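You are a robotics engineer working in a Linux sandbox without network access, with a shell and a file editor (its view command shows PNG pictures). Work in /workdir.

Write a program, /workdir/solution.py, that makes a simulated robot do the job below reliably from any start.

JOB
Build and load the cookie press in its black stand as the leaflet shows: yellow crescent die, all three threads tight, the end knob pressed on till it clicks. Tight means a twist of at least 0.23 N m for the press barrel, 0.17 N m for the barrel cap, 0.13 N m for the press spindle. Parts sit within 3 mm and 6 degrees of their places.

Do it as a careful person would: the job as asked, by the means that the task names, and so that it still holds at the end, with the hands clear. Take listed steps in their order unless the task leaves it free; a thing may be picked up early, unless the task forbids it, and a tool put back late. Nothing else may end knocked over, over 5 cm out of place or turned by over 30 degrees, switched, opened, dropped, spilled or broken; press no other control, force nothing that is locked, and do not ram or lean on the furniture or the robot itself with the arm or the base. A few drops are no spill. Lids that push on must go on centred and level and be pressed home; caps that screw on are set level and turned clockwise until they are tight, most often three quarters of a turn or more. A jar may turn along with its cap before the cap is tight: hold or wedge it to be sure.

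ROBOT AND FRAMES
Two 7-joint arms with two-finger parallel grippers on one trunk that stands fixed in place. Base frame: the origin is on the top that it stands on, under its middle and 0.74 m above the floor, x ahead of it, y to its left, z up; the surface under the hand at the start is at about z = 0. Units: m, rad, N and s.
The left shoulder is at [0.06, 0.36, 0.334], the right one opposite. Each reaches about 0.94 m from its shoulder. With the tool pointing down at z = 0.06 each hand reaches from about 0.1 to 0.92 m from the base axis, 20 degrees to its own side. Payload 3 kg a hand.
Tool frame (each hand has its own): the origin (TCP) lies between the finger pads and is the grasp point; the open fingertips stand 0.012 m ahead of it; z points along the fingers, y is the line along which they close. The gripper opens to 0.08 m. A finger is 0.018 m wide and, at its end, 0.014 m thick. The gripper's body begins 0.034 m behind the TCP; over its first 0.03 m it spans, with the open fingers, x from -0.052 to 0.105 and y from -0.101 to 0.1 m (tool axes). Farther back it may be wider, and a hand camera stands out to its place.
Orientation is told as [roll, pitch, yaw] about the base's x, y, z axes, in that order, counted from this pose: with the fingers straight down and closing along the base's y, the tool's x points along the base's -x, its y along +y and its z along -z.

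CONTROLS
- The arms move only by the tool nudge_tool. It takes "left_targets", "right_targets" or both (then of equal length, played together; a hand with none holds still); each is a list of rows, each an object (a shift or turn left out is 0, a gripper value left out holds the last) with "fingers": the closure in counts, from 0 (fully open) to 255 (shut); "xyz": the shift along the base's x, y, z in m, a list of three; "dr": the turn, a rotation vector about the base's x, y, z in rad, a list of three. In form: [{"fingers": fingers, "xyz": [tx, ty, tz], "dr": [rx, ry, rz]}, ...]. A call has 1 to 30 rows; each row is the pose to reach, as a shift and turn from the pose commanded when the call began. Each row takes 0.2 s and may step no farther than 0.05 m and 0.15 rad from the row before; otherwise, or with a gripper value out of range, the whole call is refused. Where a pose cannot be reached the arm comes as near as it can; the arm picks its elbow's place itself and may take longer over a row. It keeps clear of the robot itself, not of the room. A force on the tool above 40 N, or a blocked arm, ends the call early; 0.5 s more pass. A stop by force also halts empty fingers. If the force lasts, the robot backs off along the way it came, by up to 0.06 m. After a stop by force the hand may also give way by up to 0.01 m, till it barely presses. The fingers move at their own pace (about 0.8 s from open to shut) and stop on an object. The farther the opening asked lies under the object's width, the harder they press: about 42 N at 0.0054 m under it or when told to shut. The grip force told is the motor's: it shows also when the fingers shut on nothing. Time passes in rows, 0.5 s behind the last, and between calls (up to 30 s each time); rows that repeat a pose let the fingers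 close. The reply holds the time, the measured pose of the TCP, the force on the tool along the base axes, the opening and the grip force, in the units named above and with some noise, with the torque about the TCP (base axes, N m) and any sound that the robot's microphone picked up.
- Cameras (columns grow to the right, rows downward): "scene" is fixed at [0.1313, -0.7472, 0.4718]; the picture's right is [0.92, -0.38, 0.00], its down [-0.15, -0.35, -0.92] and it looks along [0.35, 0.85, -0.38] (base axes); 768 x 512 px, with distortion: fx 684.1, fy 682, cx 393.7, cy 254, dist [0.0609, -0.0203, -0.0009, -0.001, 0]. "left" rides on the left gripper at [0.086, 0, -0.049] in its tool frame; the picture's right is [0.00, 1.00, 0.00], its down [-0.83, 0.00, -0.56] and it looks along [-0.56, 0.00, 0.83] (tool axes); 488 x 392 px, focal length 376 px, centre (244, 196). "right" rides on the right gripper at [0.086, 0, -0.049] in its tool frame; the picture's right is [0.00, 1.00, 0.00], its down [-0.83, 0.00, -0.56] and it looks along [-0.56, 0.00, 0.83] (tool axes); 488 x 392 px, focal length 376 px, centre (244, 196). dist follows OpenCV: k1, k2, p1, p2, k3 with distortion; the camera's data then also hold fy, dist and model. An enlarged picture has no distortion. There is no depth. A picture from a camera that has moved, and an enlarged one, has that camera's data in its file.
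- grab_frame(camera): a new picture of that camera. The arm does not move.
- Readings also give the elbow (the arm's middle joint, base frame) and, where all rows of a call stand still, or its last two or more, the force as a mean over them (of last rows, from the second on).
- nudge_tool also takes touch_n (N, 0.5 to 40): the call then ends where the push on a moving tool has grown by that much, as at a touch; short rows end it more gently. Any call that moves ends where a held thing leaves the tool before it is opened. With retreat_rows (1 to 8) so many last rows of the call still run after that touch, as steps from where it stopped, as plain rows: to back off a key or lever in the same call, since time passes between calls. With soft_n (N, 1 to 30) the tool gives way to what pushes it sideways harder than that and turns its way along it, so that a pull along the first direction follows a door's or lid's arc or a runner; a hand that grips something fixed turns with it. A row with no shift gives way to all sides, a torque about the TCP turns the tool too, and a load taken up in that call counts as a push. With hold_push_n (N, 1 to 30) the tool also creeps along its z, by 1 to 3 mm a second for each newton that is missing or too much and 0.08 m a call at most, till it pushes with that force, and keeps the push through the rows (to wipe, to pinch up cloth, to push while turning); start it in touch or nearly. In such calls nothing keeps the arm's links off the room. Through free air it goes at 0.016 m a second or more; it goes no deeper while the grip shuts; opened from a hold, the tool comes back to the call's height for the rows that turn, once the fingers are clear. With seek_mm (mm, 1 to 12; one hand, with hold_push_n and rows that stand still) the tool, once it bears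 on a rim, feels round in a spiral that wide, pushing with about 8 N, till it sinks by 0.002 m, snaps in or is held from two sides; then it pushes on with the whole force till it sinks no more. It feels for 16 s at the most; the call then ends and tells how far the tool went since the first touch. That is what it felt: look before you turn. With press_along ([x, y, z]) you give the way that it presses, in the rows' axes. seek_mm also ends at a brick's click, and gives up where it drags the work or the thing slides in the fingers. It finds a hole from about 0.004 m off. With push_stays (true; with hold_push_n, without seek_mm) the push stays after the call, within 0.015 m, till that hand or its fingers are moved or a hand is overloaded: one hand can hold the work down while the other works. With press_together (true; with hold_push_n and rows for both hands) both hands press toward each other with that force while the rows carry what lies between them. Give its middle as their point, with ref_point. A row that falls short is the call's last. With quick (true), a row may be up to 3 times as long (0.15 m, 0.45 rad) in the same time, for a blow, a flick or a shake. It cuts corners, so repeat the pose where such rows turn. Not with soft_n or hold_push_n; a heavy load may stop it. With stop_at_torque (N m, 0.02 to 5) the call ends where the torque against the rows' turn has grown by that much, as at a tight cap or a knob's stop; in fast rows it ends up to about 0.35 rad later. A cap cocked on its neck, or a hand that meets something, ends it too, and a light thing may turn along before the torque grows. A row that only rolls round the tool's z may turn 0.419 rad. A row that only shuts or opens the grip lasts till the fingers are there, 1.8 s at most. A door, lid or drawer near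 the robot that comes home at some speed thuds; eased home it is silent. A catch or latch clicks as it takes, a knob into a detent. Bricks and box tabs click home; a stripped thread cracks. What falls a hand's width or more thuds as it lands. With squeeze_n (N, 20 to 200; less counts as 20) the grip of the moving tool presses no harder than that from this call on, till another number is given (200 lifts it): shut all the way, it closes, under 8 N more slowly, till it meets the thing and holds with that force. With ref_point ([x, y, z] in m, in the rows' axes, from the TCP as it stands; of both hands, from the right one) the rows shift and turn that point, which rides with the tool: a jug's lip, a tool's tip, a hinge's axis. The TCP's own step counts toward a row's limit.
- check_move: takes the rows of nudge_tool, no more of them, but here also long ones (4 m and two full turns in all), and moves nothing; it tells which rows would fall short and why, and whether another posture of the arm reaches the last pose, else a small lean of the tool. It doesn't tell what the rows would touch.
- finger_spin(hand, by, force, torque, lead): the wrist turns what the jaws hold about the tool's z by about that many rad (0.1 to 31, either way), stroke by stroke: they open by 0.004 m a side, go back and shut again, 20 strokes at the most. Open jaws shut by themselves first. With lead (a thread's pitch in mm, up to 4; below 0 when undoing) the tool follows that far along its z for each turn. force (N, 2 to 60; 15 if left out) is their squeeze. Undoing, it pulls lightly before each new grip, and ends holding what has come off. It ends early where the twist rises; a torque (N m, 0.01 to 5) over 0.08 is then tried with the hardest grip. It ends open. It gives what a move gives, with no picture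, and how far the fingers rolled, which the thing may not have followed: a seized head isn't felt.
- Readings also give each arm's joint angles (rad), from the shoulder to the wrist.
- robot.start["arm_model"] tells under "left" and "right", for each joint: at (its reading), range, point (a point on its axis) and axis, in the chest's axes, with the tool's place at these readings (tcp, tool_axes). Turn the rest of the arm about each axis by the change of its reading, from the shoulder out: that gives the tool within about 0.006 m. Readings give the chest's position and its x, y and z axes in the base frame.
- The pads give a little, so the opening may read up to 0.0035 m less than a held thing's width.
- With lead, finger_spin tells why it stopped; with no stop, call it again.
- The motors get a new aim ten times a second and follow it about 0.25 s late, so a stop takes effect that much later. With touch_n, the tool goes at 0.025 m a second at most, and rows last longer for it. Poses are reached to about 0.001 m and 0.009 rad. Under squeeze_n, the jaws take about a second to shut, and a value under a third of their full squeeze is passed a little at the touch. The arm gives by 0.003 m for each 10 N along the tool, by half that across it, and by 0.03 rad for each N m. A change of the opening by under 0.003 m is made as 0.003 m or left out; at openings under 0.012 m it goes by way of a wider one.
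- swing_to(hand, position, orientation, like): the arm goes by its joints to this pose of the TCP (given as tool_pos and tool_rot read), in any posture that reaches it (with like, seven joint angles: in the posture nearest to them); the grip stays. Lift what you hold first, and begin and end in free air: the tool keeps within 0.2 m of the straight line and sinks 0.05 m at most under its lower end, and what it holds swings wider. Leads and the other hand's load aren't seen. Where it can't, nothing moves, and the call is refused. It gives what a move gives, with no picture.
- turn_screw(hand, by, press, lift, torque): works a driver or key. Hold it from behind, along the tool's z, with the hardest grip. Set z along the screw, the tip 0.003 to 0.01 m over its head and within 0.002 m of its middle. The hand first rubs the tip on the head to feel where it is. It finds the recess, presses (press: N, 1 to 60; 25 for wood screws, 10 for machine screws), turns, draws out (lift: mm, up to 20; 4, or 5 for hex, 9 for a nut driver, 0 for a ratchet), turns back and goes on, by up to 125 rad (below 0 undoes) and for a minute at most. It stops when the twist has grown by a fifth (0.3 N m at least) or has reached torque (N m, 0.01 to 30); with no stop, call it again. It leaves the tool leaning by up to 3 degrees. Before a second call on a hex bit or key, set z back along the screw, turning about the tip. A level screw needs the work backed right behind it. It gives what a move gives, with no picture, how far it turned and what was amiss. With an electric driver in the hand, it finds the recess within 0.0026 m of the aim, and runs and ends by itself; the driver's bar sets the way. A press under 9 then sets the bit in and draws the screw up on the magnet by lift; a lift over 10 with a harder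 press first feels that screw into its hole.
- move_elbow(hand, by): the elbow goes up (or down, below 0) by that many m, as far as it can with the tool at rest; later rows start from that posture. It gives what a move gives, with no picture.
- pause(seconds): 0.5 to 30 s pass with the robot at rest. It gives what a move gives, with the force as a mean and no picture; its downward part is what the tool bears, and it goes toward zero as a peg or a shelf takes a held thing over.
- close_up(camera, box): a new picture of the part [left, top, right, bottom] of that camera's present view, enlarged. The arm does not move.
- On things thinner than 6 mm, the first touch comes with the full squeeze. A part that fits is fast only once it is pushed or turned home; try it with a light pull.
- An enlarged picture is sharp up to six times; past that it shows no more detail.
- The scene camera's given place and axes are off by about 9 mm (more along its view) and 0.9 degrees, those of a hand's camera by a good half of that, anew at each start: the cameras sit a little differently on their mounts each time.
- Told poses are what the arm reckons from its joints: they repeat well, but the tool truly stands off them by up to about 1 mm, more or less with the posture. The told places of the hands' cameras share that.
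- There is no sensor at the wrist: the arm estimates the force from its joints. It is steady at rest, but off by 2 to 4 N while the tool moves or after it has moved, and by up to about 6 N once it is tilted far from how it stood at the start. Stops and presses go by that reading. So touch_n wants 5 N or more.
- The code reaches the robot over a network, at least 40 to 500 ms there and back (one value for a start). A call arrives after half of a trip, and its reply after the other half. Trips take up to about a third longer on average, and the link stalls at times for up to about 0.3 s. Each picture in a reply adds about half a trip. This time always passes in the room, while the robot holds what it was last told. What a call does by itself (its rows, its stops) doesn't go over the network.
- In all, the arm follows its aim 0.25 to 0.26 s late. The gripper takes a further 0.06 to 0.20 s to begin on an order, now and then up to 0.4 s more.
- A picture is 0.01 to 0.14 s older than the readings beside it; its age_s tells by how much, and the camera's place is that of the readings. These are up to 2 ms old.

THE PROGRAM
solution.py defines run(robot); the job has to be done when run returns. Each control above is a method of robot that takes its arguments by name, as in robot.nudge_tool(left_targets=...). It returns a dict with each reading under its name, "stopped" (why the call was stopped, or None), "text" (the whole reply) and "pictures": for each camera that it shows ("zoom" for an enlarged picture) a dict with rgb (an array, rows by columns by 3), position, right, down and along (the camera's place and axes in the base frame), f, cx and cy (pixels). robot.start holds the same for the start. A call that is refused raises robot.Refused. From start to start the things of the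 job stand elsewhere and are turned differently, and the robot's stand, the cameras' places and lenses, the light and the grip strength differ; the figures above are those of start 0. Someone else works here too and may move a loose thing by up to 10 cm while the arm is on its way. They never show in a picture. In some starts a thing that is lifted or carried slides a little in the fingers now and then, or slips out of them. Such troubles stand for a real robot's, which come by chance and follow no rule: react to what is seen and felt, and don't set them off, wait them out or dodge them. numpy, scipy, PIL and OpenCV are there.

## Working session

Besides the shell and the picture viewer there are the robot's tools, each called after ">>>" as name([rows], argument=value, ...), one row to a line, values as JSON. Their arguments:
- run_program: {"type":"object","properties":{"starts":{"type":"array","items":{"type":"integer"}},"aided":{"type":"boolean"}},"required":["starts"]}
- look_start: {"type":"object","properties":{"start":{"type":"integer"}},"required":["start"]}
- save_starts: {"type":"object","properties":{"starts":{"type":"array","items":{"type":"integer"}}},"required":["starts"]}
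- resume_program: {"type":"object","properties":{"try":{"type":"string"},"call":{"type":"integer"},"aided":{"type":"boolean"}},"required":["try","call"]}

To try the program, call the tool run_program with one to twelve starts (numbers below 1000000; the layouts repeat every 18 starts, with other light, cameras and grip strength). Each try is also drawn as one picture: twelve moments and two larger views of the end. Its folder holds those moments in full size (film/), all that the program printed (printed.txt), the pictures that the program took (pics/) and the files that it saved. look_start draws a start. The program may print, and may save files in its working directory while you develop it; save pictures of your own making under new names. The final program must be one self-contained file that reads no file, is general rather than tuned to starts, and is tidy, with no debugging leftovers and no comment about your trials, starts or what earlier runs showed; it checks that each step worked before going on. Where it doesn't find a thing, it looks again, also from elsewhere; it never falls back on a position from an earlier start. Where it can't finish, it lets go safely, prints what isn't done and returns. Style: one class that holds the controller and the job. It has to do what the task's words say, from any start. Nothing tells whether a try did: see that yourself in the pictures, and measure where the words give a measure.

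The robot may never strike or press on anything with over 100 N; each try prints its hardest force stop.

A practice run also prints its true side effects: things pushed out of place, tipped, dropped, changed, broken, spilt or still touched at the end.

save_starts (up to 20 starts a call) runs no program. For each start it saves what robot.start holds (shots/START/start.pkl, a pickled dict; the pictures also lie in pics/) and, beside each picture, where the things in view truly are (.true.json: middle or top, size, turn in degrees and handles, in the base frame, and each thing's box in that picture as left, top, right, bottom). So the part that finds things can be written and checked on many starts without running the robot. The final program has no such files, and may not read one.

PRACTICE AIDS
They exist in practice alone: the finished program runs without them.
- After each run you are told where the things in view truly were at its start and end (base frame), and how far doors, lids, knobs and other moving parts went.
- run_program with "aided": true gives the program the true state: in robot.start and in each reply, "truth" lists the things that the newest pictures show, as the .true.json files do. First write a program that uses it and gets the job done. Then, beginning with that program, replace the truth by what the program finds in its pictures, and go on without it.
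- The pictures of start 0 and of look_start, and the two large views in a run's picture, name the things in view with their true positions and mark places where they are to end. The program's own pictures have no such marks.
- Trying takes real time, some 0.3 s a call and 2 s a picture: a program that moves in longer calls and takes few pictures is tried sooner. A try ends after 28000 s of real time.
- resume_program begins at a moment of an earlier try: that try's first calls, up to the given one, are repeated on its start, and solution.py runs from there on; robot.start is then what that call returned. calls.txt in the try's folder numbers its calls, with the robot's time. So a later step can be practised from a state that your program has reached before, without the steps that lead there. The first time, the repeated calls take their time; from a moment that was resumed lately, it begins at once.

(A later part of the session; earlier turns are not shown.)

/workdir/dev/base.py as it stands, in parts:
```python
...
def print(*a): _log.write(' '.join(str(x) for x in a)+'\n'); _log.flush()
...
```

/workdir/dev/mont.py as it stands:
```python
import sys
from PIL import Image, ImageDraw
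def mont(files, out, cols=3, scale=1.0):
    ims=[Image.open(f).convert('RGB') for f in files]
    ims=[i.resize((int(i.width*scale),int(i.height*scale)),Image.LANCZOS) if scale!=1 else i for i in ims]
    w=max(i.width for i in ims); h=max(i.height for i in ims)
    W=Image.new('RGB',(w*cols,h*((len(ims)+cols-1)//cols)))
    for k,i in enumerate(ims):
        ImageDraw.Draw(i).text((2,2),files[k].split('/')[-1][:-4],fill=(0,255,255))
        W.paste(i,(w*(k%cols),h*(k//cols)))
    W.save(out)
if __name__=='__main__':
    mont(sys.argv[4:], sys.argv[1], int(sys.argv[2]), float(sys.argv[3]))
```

```bash
cd /workdir; ls shots/3 shots/3/pics; python3 -c "
import pickle,numpy as np
s=pickle.load(open('shots/3/start.pkl','rb'))
for k,v in s.items():
    if k=='pictures':
        for c,p in v.items(): print(c,{a:(b if a!='rgb' else b.shape) for a,b in p.items()})
    else: print(k,str(v)[:1800])
"; cat shots/3/pics/*scene.true.json | head -c 3000
```

```text
shots/3:
pics
start.pkl

shots/3/pics:
000_left.json
000_left.png
000_left.true.json
000_right.json
000_right.png
000_right.true.json
000_scene.json
000_scene.png
000_scene.true.json
stopped None
text clock: 0.0
left_tool_pos: [0.6268, 0.1123, 0.2513]
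left_tool_rot: [0.0, 0.0, -0.002]
left_wrist_force: [0.0, 0.0, 0.0]
left_ft_torque: [0.0, 0.0, 0.0]
left_opening: 0.08
left_grip_force: 0.1
left_joint angles: [0.326, 0.291, 0.093, 1.895, -0.033, 0.956, 0.433]
left_elbow: [0.2179, 0.298, 0.613]
right_tool_pos: [0.4836, -0.3166, 0.2583]
right_tool_rot: [0.0, 0.0, 0.0]
right_wrist_force: [0.0, 0.0, 0.0]
right_ft_torque: [0.0, 0.0, 0.0]
right_opening: 0.08
right_grip_force: 0.1
right_joint angles: [0.033, -0.265, 0.07, 2.567, 0.024, 0.84, 0.084]
right_elbow: [0.056, -0.354, 0.661]
chest position: [0.0002, 0.0001, 0.334]
chest axes: [[1.0, 0.0, 0.0], [0.0, 1.0, 0.0], [0.0, 0.0, 1.0]]
clock 0.0
left_tool_pos [0.6268, 0.1123, 0.2513]
left_tool_rot [0.0, 0.0, -0.002]
left_wrist_force [0.0, 0.0, 0.0]
left_ft_torque [0.0, 0.0, 0.0]
left_opening 0.08
left_grip_force 0.1
left_joint angles [0.326, 0.291, 0.093, 1.895, -0.033, 0.956, 0.433]
left_elbow [0.2179, 0.298, 0.613]
right_tool_pos [0.4836, -0.3166, 0.2583]
right_tool_rot [0.0, 0.0, 0.0]
right_wrist_force [0.0, 0.0, 0.0]
right_ft_torque [0.0, 0.0, 0.0]
right_opening 0.08
right_grip_force 0.1
right_joint angles [0.033, -0.265, 0.07, 2.567, 0.024, 0.84, 0.084]
right_elbow [0.056, -0.354, 0.661]
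chest position [0.0002, 0.0001, 0.334]
chest axes [[1.0, 0.0, 0.0], [0.0, 1.0, 0.0], [0.0, 0.0, 1.0]]
scene {'position': array([-0.0959,  0.2867,  0.8457]), 'right': array([-0.6952, -0.7188,  0.    ]), 'down': array([-0.576 ,  0.557 , -0.5983]), 'along': array([ 0.4301, -0.416 , -0.8012]), 'f': 615.4, 'cx': 393.7, 'cy': 254.0, 'fy': 613.5, 'dist': array([ 0.0609, -0.0203, -0.0009, -0.001 ,  0.    ]), 'model': 'radial', 'age_s': 0.051, 'rgb': (512, 768, 3)}
right {'position': array([ 0.3969, -0.3159,  0.3088]), 'right': array([-2.e-04,  1.e+00, -1.e-03]), 'down': array([8.272e-01, 7.000e-04, 5.620e-01]), 'along': array([ 5.620e-01, -7.000e-04, -8.272e-01]), 'f': 375.6, 'cx': 244.0, 'cy': 196.0, 'age_s': 0.027, 'rgb': (392, 488, 3)}
left {'position': array([0.5412, 0.1119, 0.3004]), 'right': array([ 9.e-04,  1.e+00, -5.e-04]), 'down': array([ 8.273e-01, -4.000e-04,  5.617e-01]), 'along': array([ 0.5617, -0.0009, -0.8273]), 'f': 375.6, 'cx': 244.0, 'cy': 196.0, 'age_s': 0.047, 'rgb': (392, 488, 3)}
arm_model {'left': {'at': [0.32585, 0.29199, 0.09268, 1.89613, -0.03229, 0.95557, 0.43232], 'range': [[-2.86234, 2.86234], [-1.72788, 1.72788], [-2.86234, 2.86234], [0.10472, 3.03687], [-2.86234, 2.86234], [-0.57596, 3.12414], [-3.64774, 2.07694]], 'point': [[0.06, 0.36, 0.0], [0.06, 0.36, 0.0], [0.1462, 0.3309, 0.3027], [0.2182, 0.2985, 0.279], [0.5471, 0.1493, 0.1245], [0.5471, 0.1493, 0.1245], [0.6268, 0.1123, 0.0174]], 'axis': [[0.0, 0.0, -1.0], [0.3201, 0.9474, 0.0], [-0.2726, 0.0921, -0.9577], [0.4027, 0.915, -0.0266], [-0.7408, 0.3428, 0.5777], [0.4199, 0.9076, -0.0002], [0.0007, -0.0001, 1.0]], 'slides': [False, False, False, False, False, False, False], 'tcp': [0.6268, 0.1123, -0.0826], 'tool_axes': [[-1.0, 0.0011, 0.0007], [0.0011, 1.0, 0.0001], [-0.0007, 0.0001, -1.0]]},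 'right': {'at': [0.03281, -0.26512, 0.06964, 2.56703, 0.02426, 0.8395, 0.0836], 'range': [[-2.86234, 2.86234], [-1.72788, 1.72788], [-2.86234, 2.86234], [0.10472, 3.03687], [-2.86234, 2.86234], [-0.57596, 3.12414], [-3.64774, 2.07694]], 'point': [[0.06, -0.36, 0.0], [0.06, -0.36, 0.0], [-0.0227, -0.3627, 0.305], [0.0565, -0.3544, 0.3266], [0.3959, -0.3239, 0.1314], [0.3959, -0.3239, 0.1314], [0.4836, -0.3165, 0.0244]], 'axis': [[0.0, 0.0, 1.0], [-0.0327, 0.9995, 0.0], [-0.2618, -0.0086, 0.9651], [-0.0998, 0.9948, -0.0182], [0.7415, 0.0622, -0.6681], [-0.0837, 0.9965, -0.0002], [-0.0003, -0.0002, -1.0]], 'slides': [False, False, False, False, False, False, False], 'tcp': [0.4836, -0.3166, -0.0756], 'tool_axes': [[-1.0, -0.0001, 0.0003], [-0.0001, 1.0, -0.0002], [-0.0003, -0.0002, -1.0]]}}
{"time_s": 0.0, "things": [{"name": "nose ring", "centre": [0.344, 0.008, 0.01], "size": [0.056, 0.065, 0.02], "yaw": 130.0, "tilt": 0, "foot_top_z": [0.0, 0.02], "box": [304, 285, 345, 324]}, {"name": "crescent die", "centre": [0.185, 0.13, 0.018], "size": [0.044, 0.044, 0.004], "yaw": -94.0, "tilt": 0, "foot_top_z": [0.016, 0.02], "box": [316, 407, 348, 439]}, {"name": "dough log", "centre": [0.31, 0.143, 0.034], "size": [0.035, 0.035, 0.052], "yaw": 176.0, "tilt": 0, "foot_top_z": [0.008, 0.06], "box": [253, 347, 282, 383]}, {"name": "press piston", "centre": [0.255, -0.417, 0.024], "size": [0.038, 0.038, 0.04], "yaw": -9.0, "tilt": 15, "foot_top_z": [-0.001, 0.049], "box": [521, 180, 543, 206]}, {"name": "cross handle", "centre": [0.281, -0.156, 0.015], "size": [0.09, 0.027, 0.014], "yaw": 149.0, "tilt": 0, "foot_top_z": [0.008, 0.022], "box": [414, 244, 435, 292]}, {"name": "press barrel", "centre": [0.275, 0.209, 0.056], "size": [0.053, 0.053, 0.095], "yaw": -94.0, "tilt": 0, "foot_top_z":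 [0.008, 0.103], "box": [216, 376, 265, 435]}, {"name": "barrel cap", "centre": [0.171, -0.182, 0.02], "size": [0.056, 0.056, 0.03], "yaw": -85.0, "tilt": 12, "foot_top_z": [0.0, 0.041], "box": [466, 281, 502, 316]}, {"name": "press spindle", "centre": [0.31, -0.36, 0.063], "size": [0.023, 0.023, 0.11], "yaw": -90.0, "tilt": 0, "foot_top_z": [0.008, 0.118], "box": [489, 153, 503, 189]}, {"name": "end knob", "centre": [0.365, -0.184, 0.012], "size": [0.02, 0.02, 0.017], "yaw": -173.0, "tilt": 28, "foot_top_z": [0.0, 0.025], "box": [395, 225, 407, 238]}, {"name": "cookie press leaflet", "centre": [0.523, 0.025, 0.133], "size": [0.42, 0.193, 0.265], "yaw": -84.0, "tilt": 0, "foot_top_z": [0.0, 0.265], "box": [102, 45, 372, 367]}, {"name": "spindle board", "centre": [0.27, -0.275, 0.019], "size": [0.25, 0.17, 0.038], "yaw": -90.0, "tilt": 0, "foot_top_z": [0.0, 0.038], "box": [391, 174, 558, 309]}]}
```

View /workdir/start0/pics/000_scene.png

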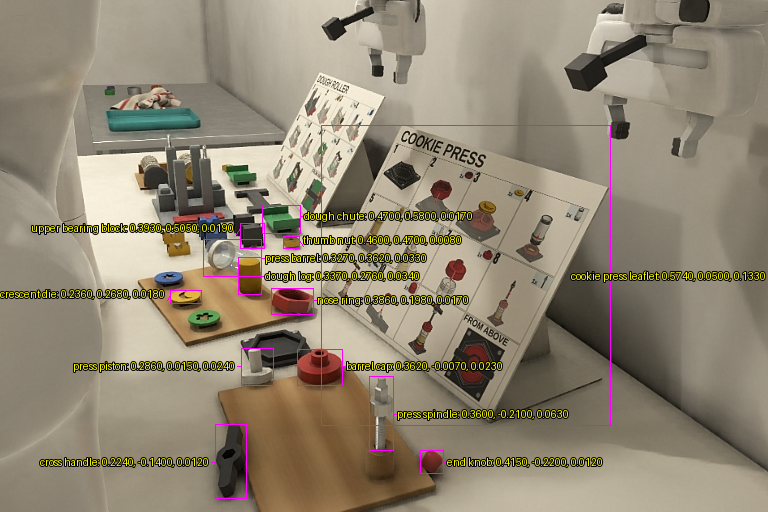

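```bash
cd /workdir; cat > dev/truth.py <<'E'
import json,glob,numpy as np
def truth(s):
    T={}
    for f in glob.glob(f'/workdir/shots/{s}/pics/*.true.json'):
        for t in json.load(open(f))['things']: T[t['name']]=t
    return T
E
python3 - <<'E'
import sys; sys.path.insert(0,'dev')
from truth import *
names=['nose ring','crescent die','press barrel','dough log','press piston','barrel cap','press spindle','cross handle','end knob','cookie press leaflet']
print(names)
for s in range(18):
    T=truth(s); o=[]
    for n in names:
        t=T.get(n)
        o.append('%4d,%4d/%-3d'%(t['centre'][0]*1000,t['centre'][1]*1000,t['tilt'] if 'leaf' not in n else t['yaw']) if t else ' '*13)
    print('%2d'%s,'|'.join(o))
E
```

```text
['nose ring', 'crescent die', 'press barrel', 'dough log', 'press piston', 'barrel cap', 'press spindle', 'cross handle', 'end knob', 'cookie press leaflet']
 0  386, 198/14 | 236, 268/0  | 327, 362/93 | 337, 276/0  | 286,  15/17 | 362,  -7/0  | 360,-210/0  | 224,-140/16 | 415,-220/29 | 574,  50/-81
 1  370,  82/0  | 245, 173/0  | 380, 365/93 | 343, 176/0  | 222,-125/18 | 380,-113/0  | 360,-310/0  | 266,-263/0  | 453,-227/171| 582, -31/-96
 2  381, 237/0  | 243, 293/0  | 337, 416/97 | 300, 331/0  | 308,-245/0  | 417, -71/0  | 377,-219/0  | 237, -67/9  | 313,-136/0  | 599,  27/-87
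 3  344,   8/0  | 185, 130/0  | 275, 209/0  | 310, 143/0  | 255,-417/15 | 171,-182/12 | 310,-360/0  | 281,-156/0  | 365,-184/28 | 523,  25/-84
 4  351,  94/12 | 218, 185/0  | 310, 295/90 | 331, 184/0  | 248,-338/0  | 368,-112/10 | 310,-310/0  | 324,-219/0  | 174,-141/0  | 544, -86/-93
 5  407, 252/15 | 273, 298/0  | 532, 319/93 | 335, 321/0  | 404, -34/0  | 274,-266/11 | 360,-210/0  | 245,-171/0  | 369,  14/0  | 601,  72/-82
 6  365,  49/4  | 275, 185/0  | 457, 329/93 | 352, 178/0  | 274,-324/0  | 405,-125/12 | 328,-313/0  | 219,-135/17 | 292,-122/0  | 583, -38/-95
 7  373, 123/0  | 268, 217/0  | 365, 289/0  | 443, 201/91 | 303, -85/17 | 401,-150/0  | 360,-310/0  | 244,-268/0  | 219,-167/0  | 598,  65/-84
 8  335, 198/12 | 198, 284/0  | 325, 373/90 | 323, 294/0  | 251,-178/0  | 270, -74/0  | 282,-278/0  | 193,-259/0  | 323,-296/0  | 544,  91/-96
 9  318, 217/0  | 201, 321/0  | 275, 380/93 | 263, 306/0  | 220,-261/0  | 344, -52/0  | 284,-252/0  | 222, -84/0  | 268,-189/0  | 529,  43/-86
10  293, 180/0  | 179, 214/0  | 303, 402/93 | 238, 277/0  | 245,-217/0  | 271, -75/0  | 252,-268/0  | 305,-293/28 |  73,-161/88 | 454,  20/-95
11  295, 121/11 | 208, 255/0  | 387, 387/93 | 393, 219/91 | 238, -52/0  | 350,-111/0  | 310,-260/0  | 230,-219/0  | 236,-335/180| 560,  23/-95
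12  316, 129/0  | 210, 247/0  | 340, 347/95 | 274, 359/0  | 209,-161/0  | 295, -68/0  | 321,-276/0  | 229,-263/0  | 362,-286/0  | 528, 149/-83
13  387, 268/11 | 233, 342/0  | 296, 463/93 | 415, 361/91 | 247, -28/0  | 352,  64/3  | 360,-160/0  | 310,-107/0  | 369,-215/0  | 589, 160/-81
14  322, 207/0  | 214, 326/0  | 344, 470/93 | 315, 341/0  | 366,-105/21 | 367,  38/10 | 310,-160/0  | 251,-134/0  | 283,-211/32 | 562, 148/-91
15  360, 172/12 | 225, 285/0  | 320, 423/100| 310, 285/0  | 172, -93/18 | 338, -14/15 | 314,-217/0  | 231,-261/10 | 298,-169/0  | 518, 184/-89
16  379, 186/14 | 237, 277/0  | 354, 462/93 | 342, 298/0  | 220, -34/17 | 418, -23/12 | 360,-210/0  | 290,-181/0  | 291,-281/180| 606, 122/-97
17  398,  99/10 | 275, 235/0  | 360, 361/90 | 376, 182/0  | 244,-192/0  | 380,-182/0  | 377,-255/0  | 305,-276/0  | 296,-179/0  | 597, 112/-96
```

```bash
cd /workdir; for d in runs/*; do echo $d $(ls $d/pics/*.png 2>/dev/null | wc -l) $(ls $d/pics/*zoom.png 2>/dev/null | wc -l); done; ls runs/003_start2 runs/003_start2/pics | head -40; python3 dev/mont.py m.png 4 0.8 $(ls runs/003_start2/pics/*zoom.png | head -16)
```

```text
runs/002_start2 13 9
runs/003_start2 33 30
runs/004_start2 29 26
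runs/005_start3 4 1
runs/006_start3 21 11
runs/007_start3 5 3
runs/008_start3 5 2
runs/009_start3 1 0
runs/010_start3 20 9
runs/011_start3 12 6
runs/012_start3 1 1
runs/013_start3 18 7
runs/014_start3 31 0
runs/003_start2:
calls.txt
film
film.png
pics
printed.txt
solution.py

runs/003_start2/pics:
000_left.json
000_left.png
000_right.json
000_right.png
000_scene.json
000_scene.png
003_zoom.json
003_zoom.png
004_zoom.json
004_zoom.png
005_zoom.json
005_zoom.png
006_zoom.json
006_zoom.png
007_zoom.json
007_zoom.png
008_zoom.json
008_zoom.png
010_zoom.json
010_zoom.png
011_zoom.json
011_zoom.png
012_zoom.json
012_zoom.png
013_zoom.json
013_zoom.png
016_zoom.json
016_zoom.png
019_zoom.json
019_zoom.png
022_zoom.json
```

View /workdir/m.png

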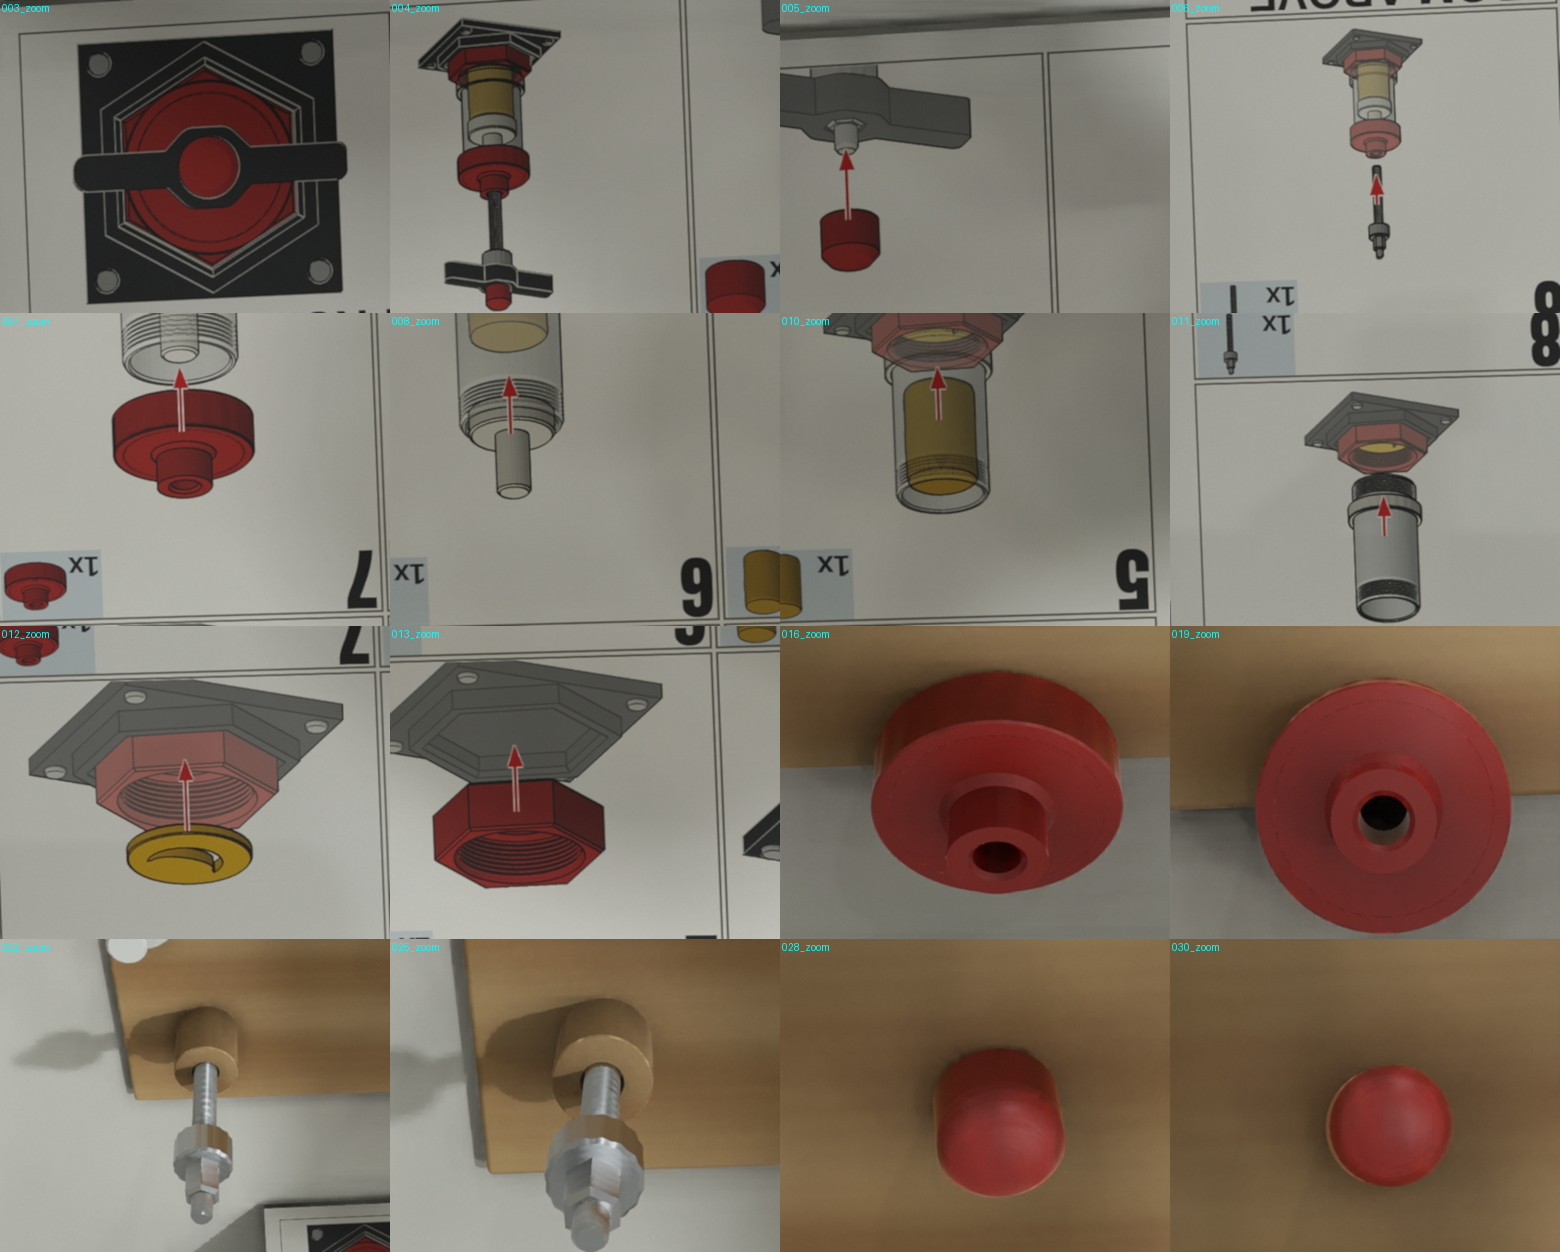

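```bash
cd /workdir; mkdir -p dev/src dev/exp; cat > dev/src/00_head.py <<'E'
"""Builds and loads the cookie press in its stand.

The hand cameras are calibrated on the screws of the stand and map the table. Each part is
then found by fitting its shape to the edges in the pictures, stood upright if need be, taken
from above and set on the press by touch. Poses are 4x4 matrices in the base frame.
"""
import itertools

import cv2
import numpy as np
from scipy import ndimage
from scipy.optimize import least_squares
from scipy.spatial.transform import Rotation

SIDE = {'left': 1, 'right': -1}
DOWN = np.diag([-1., 1., -1., 1.])  # the tool with its fingers straight down
LENS = np.array([.086, 0, -.049])  # the hand camera in the tool frame
LENS_LEAN = .598  # the angle between the fingers and that camera's line of sight
FULL_OPENING = .08
E
cat > dev/src/10_geom.py <<'E'


def frame(place=(0, 0, 0), turn=(0, 0, 0)):
    """The pose at a place, turned by a rotation vector."""
    pose = np.eye(4)
    pose[:3, :3] = cv2.Rodrigues(np.array(turn, float))[0]
    pose[:3, 3] = place
    return pose


def rise(height):
    return frame((0, 0, height))


def spin(angle):
    return frame(turn=(0, 0, angle))


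def pitch(angle):
    return frame(turn=(0, angle, 0))


def placed(pose, points):
    """Points of a pose's own frame (or of a stack of poses) in the frame outside it."""
    return points @ pose[..., :3, :3].swapaxes(-1, -2) + pose[..., None, :3, 3]


def turn_between(start, goal):
    return Rotation.from_matrix(goal[..., :3, :3] @ start[..., :3, :3].swapaxes(-1, -2)).as_rotvec()


def prism_distance(prism, points):
    """The signed distance of points from a prism, given in the prism's own frame."""
    bottom, top, across, sides = prism
    x, y = np.abs(points[..., 0]), np.abs(points[..., 1])
    if sides == 4:
        out = np.maximum(x - across[0], y - across[1])
    elif sides == 6:
        out = np.maximum(x, x / 2 + y * .866) - across
    else:
        out = np.hypot(x, y) - across
    beyond = np.maximum(bottom - points[..., 2], points[..., 2] - top)
    return np.where((out > 0) & (beyond > 0), np.hypot(out, beyond), np.maximum(out, beyond))


def distance(prisms, pose, points):
    """The signed distance of points from a body of prisms at a pose."""
    inside = (points - pose[:3, 3]) @ pose[:3, :3]
    return np.min([prism_distance(prism, inside) for prism in prisms], axis=0)


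def finger_corners(opening):
    """The corners of the two fingers in the tool frame."""
    return np.array([[(x, side * (opening / 2 + y), z) for x in (-.009, .009)
                      for z, thick in ((.012, .014), (0, .016), (-.012, .022), (-.024, .027))
                      for y in (0, thick)] for side in (-1, 1)])


def hand_balls(opening):
    """Balls (x, y, z, radius) in the tool frame that cover the hand and its camera."""
    fingers = np.pad(finger_corners(opening).reshape(-1, 3), ((0, 0), (0, 1)))
    palm = [(x, y, -.042, .011) for x in (-.014, .014) for y in np.linspace(-.095, .095, 9)]
    body = [(0, y, z, .03) for y in np.linspace(-.078, .078, 5) for z in (-.064, -.085)]
    rest = [(-.04, 0, -.064, .025), (.05, 0, -.078, .018), (.085, 0, -.067, .029),
            (0, 0, -.145, .068), (0, 0, -.207, .065)]
    return np.concatenate([fingers, palm, body, rest])


def view_pose(target, away, lean, yaw):
    """The tool pose whose camera looks at a target from so far away, leaning off the vertical."""
    tool = spin(yaw) @ pitch(LENS_LEAN - lean) @ DOWN
    sight = np.array([np.sin(lean) * np.cos(yaw), np.sin(lean) * np.sin(yaw), -np.cos(lean)])
    return frame(target - away * sight - tool[:3, :3] @ LENS) @ tool
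E
cat > dev/src/20_motion.py <<'E'


class CookiePress:
    """The controller of both arms, and the job."""

    def __init__(self, robot):
        self.robot = robot
        self.now = robot.start
        self.chest = np.array(robot.start['chest position'])
        self.arm = {hand: {key: np.array(value, float) for key, value in model.items()}
                    for hand, model in robot.start['arm_model'].items()}
        self.mount = {hand: np.eye(4) for hand in SIDE}  # corrections of the cameras' told poses
        self.fixtures = list(FIXTURES)
        self.room = None  # the distance from the table and its clutter, on a grid
        self.stand = None
        self.where = {}  # the pose of each part that stands somewhere
        self.held = None  # the hand that holds a part, the part's name and its pose in the tool

    # Readings and plain moves

    def call(self, control, **arguments):
        self.now = getattr(self.robot, control)(**arguments)
        return self.now

    def joints(self, hand):
        return np.array(self.now[hand + '_joint angles'])

    def tool(self, hand):
        turn = Rotation.from_euler('xyz', self.now[hand + '_tool_rot']).as_rotvec()
        return frame(self.now[hand + '_tool_pos'], turn) @ DOWN

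    def glide(self, hand, goal, step=.015, **options):
        """Moves the tool straight to a pose. Returns why it was stopped, if it was."""
        start = self.tool(hand)
        shift, turn = goal[:3, 3] - start[:3, 3], turn_between(start, goal)
        count = int(np.clip(max(np.linalg.norm(shift) / step, np.linalg.norm(turn) / .1) + 1, 1, 30))
        rows = [{'xyz': list(shift * part), 'dr': list(turn * part)}
                for part in np.arange(1, count + 1) / count]
        return self.call('nudge_tool', **{hand + '_targets': rows}, **options)['stopped']

    def open_to(self, hand, opening, **options):
        counts = int(round(255 * (1 - np.clip(opening / FULL_OPENING, 0, 1))))
        self.call('nudge_tool', **{hand + '_targets': [{'fingers': counts}] * 3}, **options)

    # Kinematics and free space

    def forward(self, hand, joints):
        """The tool's poses, and the points and axes of the joints, for rows of joint angles."""
        arm = self.arm[hand]
        link = np.tile(frame(self.chest), (len(joints), 1, 1))
        points, axes = [], []
        for angles, point, axis in zip((joints - arm['at']).T, arm['point'], arm['axis']):
            points.append(placed(link, point[None])[:, 0])
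            axes.append(link[:, :3, :3] @ axis)
            link[:, :3, :3] = link[:, :3, :3] @ Rotation.from_rotvec(np.outer(angles, axis)).as_matrix()
            link[:, :3, 3] = points[-1] - link[:, :3, :3] @ point
        tool = frame(arm['tcp'], Rotation.from_matrix(arm['tool_axes'].T).as_rotvec())
        return link @ tool, np.stack(points, 1), np.stack(axes, 1)

    def inverse(self, hand, goals, joints, ease=.3):
        """Joint angles for tool poses, from first guesses, and a cost: inf where out of reach."""
        low, high = self.arm[hand]['range'].T
        for left in range(40, -1, -1):
            tools, points, axes = self.forward(hand, joints)
            miss = np.c_[goals[:, :3, 3] - tools[:, :3, 3], .3 * turn_between(tools, goals)]
            rates = np.concatenate([np.cross(axes, tools[:, None, :3, 3] - points), .3 * axes], 2)
            grade = rates.swapaxes(1, 2) @ rates
            outward = (2 * joints - low - high) / (high - low)
            drift = -ease * (outward ** 7 + outward * [0, 0, .5, 0, .3, 0, 0]) * (left > 8)
            wanted = miss - np.einsum('nji,nj->ni', rates, drift)
            step = drift + (rates @ np.linalg.solve(grade + 3e-4 * np.eye(6), wanted[..., None]))[..., 0]
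            step /= np.maximum(1, np.abs(step).max(1, keepdims=True) / .4)
            joints = np.clip(joints + step, low + .08, high - .08)
        slack = np.minimum(joints - low, high - joints)
        stiffest = np.sqrt(np.abs(np.linalg.eigvalsh(grade)[:, 0]))
        cost = (np.maximum(0, 1 - slack / .45).sum(1) * 3 + np.maximum(0, 1 - stiffest / .07) * 6
                + .4 * np.abs(joints[:, 2]) + .3 * np.abs(joints[:, 4]))
        return joints, np.where(np.linalg.norm(miss, axis=1) < .001, cost, np.inf)

    def gap(self, points, without=()):
        """How far points are from the nearest thing, leaving out the parts named."""
        bodies = self.fixtures + [(PARTS[name]['solid'], pose) for name, pose in self.where.items()
                                  if name not in without]
        gaps = [distance(prisms, pose, points) for prisms, pose in bodies]
        if self.room is not None:
            cells = np.moveaxis((points - GRID_CORNER) / CELL, -1, 0)
            gaps.append(ndimage.map_coordinates(self.room, cells, order=1, cval=1))
        return np.min(gaps, axis=0)

    def balls(self, hand):
        """The balls that cover a hand as it is now, with what it holds."""
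        balls = hand_balls(self.now[hand + '_opening'])
        if self.held and self.held[0] == hand:
            balls = np.r_[balls, part_balls(*self.held[1:])]
        return balls

    def hand_gap(self, tools, balls, without=()):
        return (self.gap(placed(tools, balls[:, :3]), without) - balls[:, 3]).min(-1)

    def arm_balls(self, hand, joints):
        """Centres and radii of the balls that cover an arm from the elbow on, and the tool's poses."""
        tools, points, _ = self.forward(hand, joints)
        elbow, wrist = points[:, 3:4], points[:, 4:5]
        forearm = elbow + np.linspace(0, 1, 5)[:, None] * (wrist - elbow)
        return forearm, np.array([.085, .09, .09, .085, .07]), tools

    def arm_gap(self, hand, joints):
        """How far the forearm is from the nearest thing, and the arm from the other arm."""
        centres, radii, tools = self.arm_balls(hand, joints)
        gap = (self.gap(centres) - radii).min(1)
        other, = set(SIDE) - {hand}
        their_centres, _, their_tool = self.arm_balls(other, self.joints(other)[None])
        palm = np.array([[0, 0, -.07]])
        ours = np.concatenate([centres, placed(tools, palm)], 1)
        theirs = np.concatenate([their_centres, placed(their_tool, palm)], 1)
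        return np.minimum(gap, np.linalg.norm(ours[:, :, None] - theirs, axis=-1).min((1, 2)) - .24)

    def postures(self, hand, goals):
        """The best free posture for each tool pose, and its cost: inf where there is none."""
        goals, now = np.array(goals), self.joints(hand)
        arm = self.arm[hand]
        seeds = np.tile([now] + [[0, .2, elbow, 2, 0, 1, roll] for elbow, roll in
                                 ((0, -2.4), (0, .8), (.9, -.8), (-.9, -.8))], (len(goals), 1, 1))
        wrists = placed(goals, np.array([[0, 0, -.2]]))[:, 0] - arm['point'][0]
        seeds[:, 1:, 0] = (np.arctan2(wrists[:, 1], wrists[:, 0]) * arm['axis'][0, 2])[:, None]
        joints, cost = self.inverse(hand, np.repeat(goals, 5, 0), seeds.reshape(-1, 7))
        cost += np.abs(joints - now) @ [.4, .4, .3, .3, .3, .3, .15]
        cost[self.arm_gap(hand, joints) < .01] = np.inf
        best = cost.reshape(-1, 5).argmin(1) + 5 * np.arange(len(goals))
        return joints[best], cost[best]

    def route(self, hand, goal):
        """Postures between which the joints can go straight, from now to a goal; None if blocked."""
        ends, balls = np.array([self.joints(hand), goal]), self.balls(hand)
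        tools = self.forward(hand, ends)[0]
        nodes = [ends]
        for height in (.04, .09, .16, .26):
            raised, cost = self.inverse(hand, rise(height) @ tools, ends, ease=0)
            nodes.append(raised[np.isfinite(cost)])
        over = [frame((.33, y * SIDE[hand], .38)) @ spin(yaw) @ DOWN for y in (0, .3) for yaw in (-1, 1)]
        high, cost = self.postures(hand, over)
        nodes = np.concatenate(nodes + [high[np.isfinite(cost)]])
        margin = min(.012, .8 * self.hand_gap(tools, balls).min())
        known = {}

        def free(a, b):
            if (a, b) not in known:
                path = np.linspace(nodes[a], nodes[b], int(np.abs(nodes[b] - nodes[a]).max() / .025) + 4)
                known[a, b] = (self.hand_gap(self.forward(hand, path)[0], balls).min() >= margin
                               and self.arm_gap(hand, path[2:]).min() > 0)
            return known[a, b]

        ways = [(0, *via, 1) for count in range(4)
                for via in itertools.permutations(range(2, len(nodes)), count)]
        ways.sort(key=lambda way: np.linalg.norm(np.diff(nodes[list(way)], axis=0), axis=1).sum() + .5 * len(way))
        for way in ways:
            if all(free(a, b) for a, b in zip(way, way[1:])):
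                return nodes[list(way[1:])]
        return None

    def swing(self, hand, joints):
        """Goes straight in the joints to a posture, in as many hops as keep the tool near a line."""
        path = np.linspace(self.joints(hand), joints, 11)
        tools = self.forward(hand, path)[0]
        places = tools[:, :3, 3]
        strays = np.linalg.norm(places - np.linspace(places[0], places[-1], 11), axis=1).max()
        if strays > .15 or min(places[0, 2], places[-1, 2]) - places[:, 2].min() > .03:
            self.swing(hand, path[5])
            return self.swing(hand, joints)
        angles = Rotation.from_matrix((tools[-1] @ DOWN)[:3, :3]).as_euler('xyz')
        stopped = self.call('swing_to', hand=hand, position=list(places[-1]), orientation=list(angles),
                            like=list(joints))['stopped']
        if stopped:
            raise RuntimeError(f'the {hand} arm was stopped on its way: {stopped}')

    def travel(self, hand, joints):
        """Takes an arm through free air to a posture. Tells whether there was a way."""
        way = self.route(hand, joints)
        if way is None:
            return False
        try:
            for posture in way:
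                self.swing(hand, posture)
        except self.robot.Refused:
            return False
        return True

    def reach(self, hand, goals, extra=0):
        """Travels to the cheapest of some tool poses that it can get to. Returns its index or None."""
        joints, cost = self.postures(hand, goals)
        cost = cost + extra
        cost[self.hand_gap(np.array(goals), self.balls(hand)) < .008] = np.inf
        for index in np.argsort(cost)[:4]:
            if np.isfinite(cost[index]) and self.travel(hand, joints[index]):
                return index
        return None

    def park(self, hand):
        """Takes a hand up and out to its own side, unless it is there."""
        place = np.array([.34, .7 * SIDE[hand], .46])
        if np.linalg.norm(self.tool(hand)[:3, 3] - place) > .02:
            self.reach(hand, [frame(place) @ spin(yaw * SIDE[hand]) @ DOWN for yaw in (0, .9, 1.8)])
E
cat > dev/src/05_const.py <<'E'

# A prism is (bottom, top, half width, sides); 0 sides mean round, and a box has two half widths.
FIXTURES = [([(-1, 0, (2, 2), 4),  # the table
              (0, 1.2, .05, 0), (0, .1, (.07, .09), 4)], np.eye(4)),  # the robot's pole and its foot
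            ]
CELL = .004
GRID_CORNER = np.array([-.04, -.8, 0])
PARTS = {}
E
cat > dev/src/30_vision.py <<'E'

    # Pictures

    def picture(self, hand, target=None, size=None):
        """A picture of a hand's camera, enlarged round a target if one is given."""
        if target is None:
            shot = self.robot.grab_frame(camera=hand)['pictures'][hand]
        return shot
E
cat > dev/build.sh <<'E'
cd /workdir; cat dev/src/*.py $@ > solution.py; python3 -c "import ast;ast.parse(open('solution.py').read())"
E
cat > dev/exp/log.py <<'E'

import pickle, time
_log=open('log.txt','w')
def log(*a): _log.write(' '.join(str(np.round(x,4)) if isinstance(x,(np.ndarray,float)) else str(x) for x in a)+'\n'); _log.flush()
class Rec:
    """records all replies without pixels"""
    def __init__(s, robot):
        s._r=robot; s.start=robot.start; s.Refused=robot.Refused; s._f=open('replies.pkl','wb'); s._put('start',{},robot.start); s.n=0
    def _put(s,n,k,r):
        if isinstance(r,dict):
            r=dict(r); r['pictures']={c:{a:b for a,b in p.items() if a!='rgb'} for c,p in r.get('pictures',{}).items()}
        pickle.dump((n,k,r),s._f); s._f.flush()
    def __getattr__(s,n):
        def f(**k):
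            try: r=getattr(s._r,n)(**k)
            except s.Refused as e:
                s._put(n,k,str(e)); log('REFUSED',n,str(e)[:200]); raise
            s.n+=1; s._put(n,k,r); return r
        return f
E
cat > dev/exp/survey1.py <<'E'

def run(robot):
    robot=Rec(robot); s=CookiePress(robot)
    s.fixtures += [([(0,.36,.075,0)], frame((.06,.36*k,0))) for k in (1,-1)]
    s.fixtures += [([(0,.27,(.3,1),4)], frame((.72,0,0))), ([(0,.12,(.4,1),4)], frame((.5,0,0)))]
    for h in SIDE:
        T=s.tool(h); s.glide(h, rise(.4-T[2,3])@T, step=.04)
    for h in SIDE:
        s.park(h); log(h,'park',s.joints(h),s.now['clock'])
    for h,ys in (('right',np.linspace(-.45,0,6)),('left',np.linspace(.6,.1,6))):
        for i,y in enumerate(ys):
            x,z,lean=[(.2,.52,.5),(.33,.52,0),(.3,.6,.42)][i%3]
            t=time.process_time()
            k=s.reach(h,[view_pose(np.array([x,y,z]),0,lean,0)])
            log(h,y,k,s.joints(h),s.now['clock'],time.process_time()-t,list(s.now.get('pictures',{})))
            s.picture(h)
        s.park(h)
E
bash dev/build.sh dev/exp/log.py dev/exp/survey1.py
```

```text
(no output)
```

>>> run_program(starts=[5,10,1], aided=true)

```text
start 5: the program ran to its end; ended at 52 s after 31 calls; force stops 0; side effects: none; picture: runs/015_start5/film.png
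truly, at the start (base frame, m): nose ring middle [0.407, 0.252, 0.018], turned 94.0 degrees; crescent die middle [0.273, 0.298, 0.018], turned -88.0 degrees; dough log middle [0.335, 0.321, 0.034], turned -92.0 degrees; press piston middle [0.404, -0.034, 0.028], turned 12.0 degrees; cross handle middle [0.245, -0.171, 0.015], turned 146.0 degrees; press barrel middle [0.532, 0.319, 0.025], turned 155.0 degrees; barrel cap middle [0.274, -0.266, 0.02], turned -123.0 degrees; press spindle middle [0.36, -0.21, 0.063], turned -90.0 degrees; end knob middle [0.369, 0.014, 0.009], turned 150.0 degrees; cookie press leaflet middle [0.601, 0.072, 0.133], turned -82.0 degrees; thumb nut middle [0.46, 0.47, 0.008], turned -90.0 degrees; upper bearing block middle [0.393, 0.505, 0.019], turned -90.0 degrees; die board middle [0.318, 0.3, 0.008], turned -88.0 degrees; spindle board middle [0.32, -0.125, 0.019], turned -90.0 degrees; star die middle [0.269, 0.383, 0.018], turned -88.0 degrees; middle bearing block middle [0.325, 0.505, 0.021], turned -90.0 degrees
truly, at the end (base frame, m): nose ring middle [0.407, 0.252, 0.018], turned 94.0 degrees; crescent die middle [0.273, 0.298, 0.018], turned -88.0 degrees; dough log middle [0.335, 0.321, 0.034], turned -92.0 degrees; press piston middle [0.404, -0.034, 0.028], turned 12.0 degrees; cross handle middle [0.245, -0.171, 0.015], turned 146.0 degrees; press barrel middle [0.532, 0.319, 0.025], turned 155.0 degrees; barrel cap middle [0.274, -0.266, 0.02], turned -123.0 degrees; press spindle middle [0.36, -0.21, 0.063], turned -90.0 degrees; end knob middle [0.369, 0.014, 0.009], turned 150.0 degrees

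start 10: the program ran to its end; ended at 40 s after 31 calls; force stops 0; side effects: none; picture: runs/015_start10/film.png
truly, at the start (base frame, m): nose ring middle [0.293, 0.18, 0.018], turned -179.0 degrees; crescent die middle [0.179, 0.214, 0.018], turned -85.0 degrees; dough log middle [0.238, 0.277, 0.034], turned 112.0 degrees; press piston middle [0.245, -0.217, 0.028], turned 119.0 degrees; cross handle middle [0.305, -0.293, 0.012], turned 92.0 degrees; press barrel middle [0.303, 0.402, 0.025], turned 65.0 degrees; barrel cap middle [0.271, -0.075, 0.023], turned 110.0 degrees; press spindle middle [0.252, -0.268, 0.063], turned -87.0 degrees; end knob middle [0.073, -0.161, 0.01], turned 88.0 degrees; cookie press leaflet middle [0.454, 0.02, 0.133], turned -95.0 degrees; die board middle [0.224, 0.218, 0.008], turned -85.0 degrees; thumb nut middle [0.36, 0.42, 0.008], turned -90.0 degrees; flower die middle [0.187, 0.129, 0.018], turned -85.0 degrees; star die middle [0.172, 0.298, 0.018], turned -85.0 degrees; upper bearing block middle [0.294, 0.457, 0.019], turned -94.0 degrees; middle bearing block middle [0.225, 0.455, 0.021], turned -90.0 degrees
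truly, at the end (base frame, m): nose ring middle [0.293, 0.18, 0.018], turned -179.0 degrees; crescent die middle [0.179, 0.214, 0.018], turned -85.0 degrees; dough log middle [0.238, 0.277, 0.034], turned 112.0 degrees; press piston middle [0.245, -0.217, 0.028], turned 119.0 degrees; cross handle middle [0.305, -0.293, 0.012], turned 92.0 degrees; press barrel middle [0.303, 0.402, 0.025], turned 65.0 degrees; barrel cap middle [0.271, -0.075, 0.023], turned 110.0 degrees; press spindle middle [0.252, -0.268, 0.063], turned -87.0 degrees; end knob middle [0.073, -0.161, 0.01], turned 88.0 degrees; dough roller leaflet middle [0.534, 0.72, 0.133], turned -90.0 degrees

start 1: the program ran to its end; ended at 45 s after 31 calls; force stops 0; side effects: none; picture: runs/015_start1/film.png
truly, at the start (base frame, m): nose ring middle [0.37, 0.082, 0.018], turned -31.0 degrees; crescent die middle [0.245, 0.173, 0.018], turned -92.0 degrees; dough log middle [0.343, 0.176, 0.034], turned -114.0 degrees; press piston middle [0.222, -0.125, 0.025], turned 129.0 degrees; cross handle middle [0.266, -0.263, 0.015], turned -151.0 degrees; press barrel middle [0.38, 0.365, 0.025], turned -135.0 degrees; barrel cap middle [0.38, -0.113, 0.023], turned -38.0 degrees; press spindle middle [0.36, -0.31, 0.063], turned -90.0 degrees; end knob middle [0.453, -0.227, 0.009], turned -61.0 degrees; cookie press leaflet middle [0.582, -0.031, 0.133], turned -96.0 degrees; spindle board middle [0.32, -0.225, 0.019], turned -90.0 degrees; thumb nut middle [0.46, 0.37, 0.008], turned -90.0 degrees; die board middle [0.29, 0.172, 0.008], turned -92.0 degrees; flower die middle [0.242, 0.088, 0.018], turned -92.0 degrees; upper bearing block middle [0.393, 0.405, 0.019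], turned -90.0 degrees; star die middle [0.248, 0.258, 0.018], turned -92.0 degrees
truly, at the end (base frame, m): nose ring middle [0.37, 0.082, 0.018], turned -31.0 degrees; crescent die middle [0.245, 0.173, 0.018], turned -92.0 degrees; dough log middle [0.343, 0.176, 0.034], turned -114.0 degrees; press piston middle [0.222, -0.125, 0.025], turned 129.0 degrees; cross handle middle [0.266, -0.263, 0.015], turned -151.0 degrees; press barrel middle [0.38, 0.365, 0.025], turned -135.0 degrees; barrel cap middle [0.38, -0.113, 0.023], turned -38.0 degrees; press spindle middle [0.36, -0.31, 0.063], turned -90.0 degrees; end knob middle [0.453, -0.227, 0.009], turned -61.0 degrees
```

```bash
cd /workdir; cat runs/015_start5/log.txt; ls runs/015_start5 runs/015_start5/pics | tr '\n' ' '; python3 dev/mont.py m.png 4 0.8 $(ls runs/015_start5/pics/*.png | tail -12)
```

```text
left park [-0.86  -0.38  -0.019  2.14  -0.005  1.377  0.026] 6.0
right park [-0.857 -0.379 -0.023  2.14  -0.007  1.382  0.026] 9.3
right -0.45 0 [-0.499 -0.969  0.086  2.503  0.028  1.689 -0.452] 11.6 0.0976 []
right -0.36 0 [-0.246 -0.374  0.211  2.164  0.038  1.941 -0.068] 14.6 0.0953 []
right -0.27 0 [-0.019 -0.578  0.18   2.059  0.124  1.827  0.147] 17.0 0.0936 []
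right -0.18 0 [ 0.452 -0.831  0.127  2.435  0.141  1.616  0.536] 19.6 0.0945 []
right -0.09 0 [ 0.456 -0.14   0.087  1.957  0.316  1.84   0.539] 22.8 0.0981 []
right 0.0 0 [ 0.656 -0.145  0.122  1.688  0.143  1.73   0.789] 25.1 0.098 []
left 0.6 0 [-0.857 -0.698  0.052  2.363 -0.037  1.538 -0.817] 34.1 0.0945 []
left 0.5 0 [-0.555 -0.312  0.222  2.117 -0.143  1.888 -0.367] 36.7 0.0915 []
left 0.4 0 [-0.468 -0.618  0.237  2.08   0.087  1.834 -0.272] 39.1 0.0856 []
left 0.3 0 [-0.154 -1.026  0.227  2.506  0.192  1.749 -0.017] 41.8 0.0876 []
left 0.2 0 [ 0.077 -0.286  0.236  2.089  0.237  1.911  0.293] 44.9 0.0896 []
left 0.1 0 [ 0.367 -0.354  0.211  1.885  0.168  1.758  0.578] 47.4 0.0879 []
runs/015_start5: calls.txt film film.png log.txt pics printed.txt replies.pkl solution.py  runs/015_start5/pics: 000_left.json 000_left.png 000_right.json 000_right.png 000_scene.json 000_scene.png 008_right.json 008_right.png 010_right.json 010_right.png 013_right.json 013_right.png 015_right.json 015_right.png 018_right.json 018_right.png 020_right.json 020_right.png 026_left.json 026_left.png 028_left.json 028_left.png 030_left.json 030_left.png 033_left.json 033_left.png 036_left.json 036_left.png 038_left.json 038_left.png 
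```

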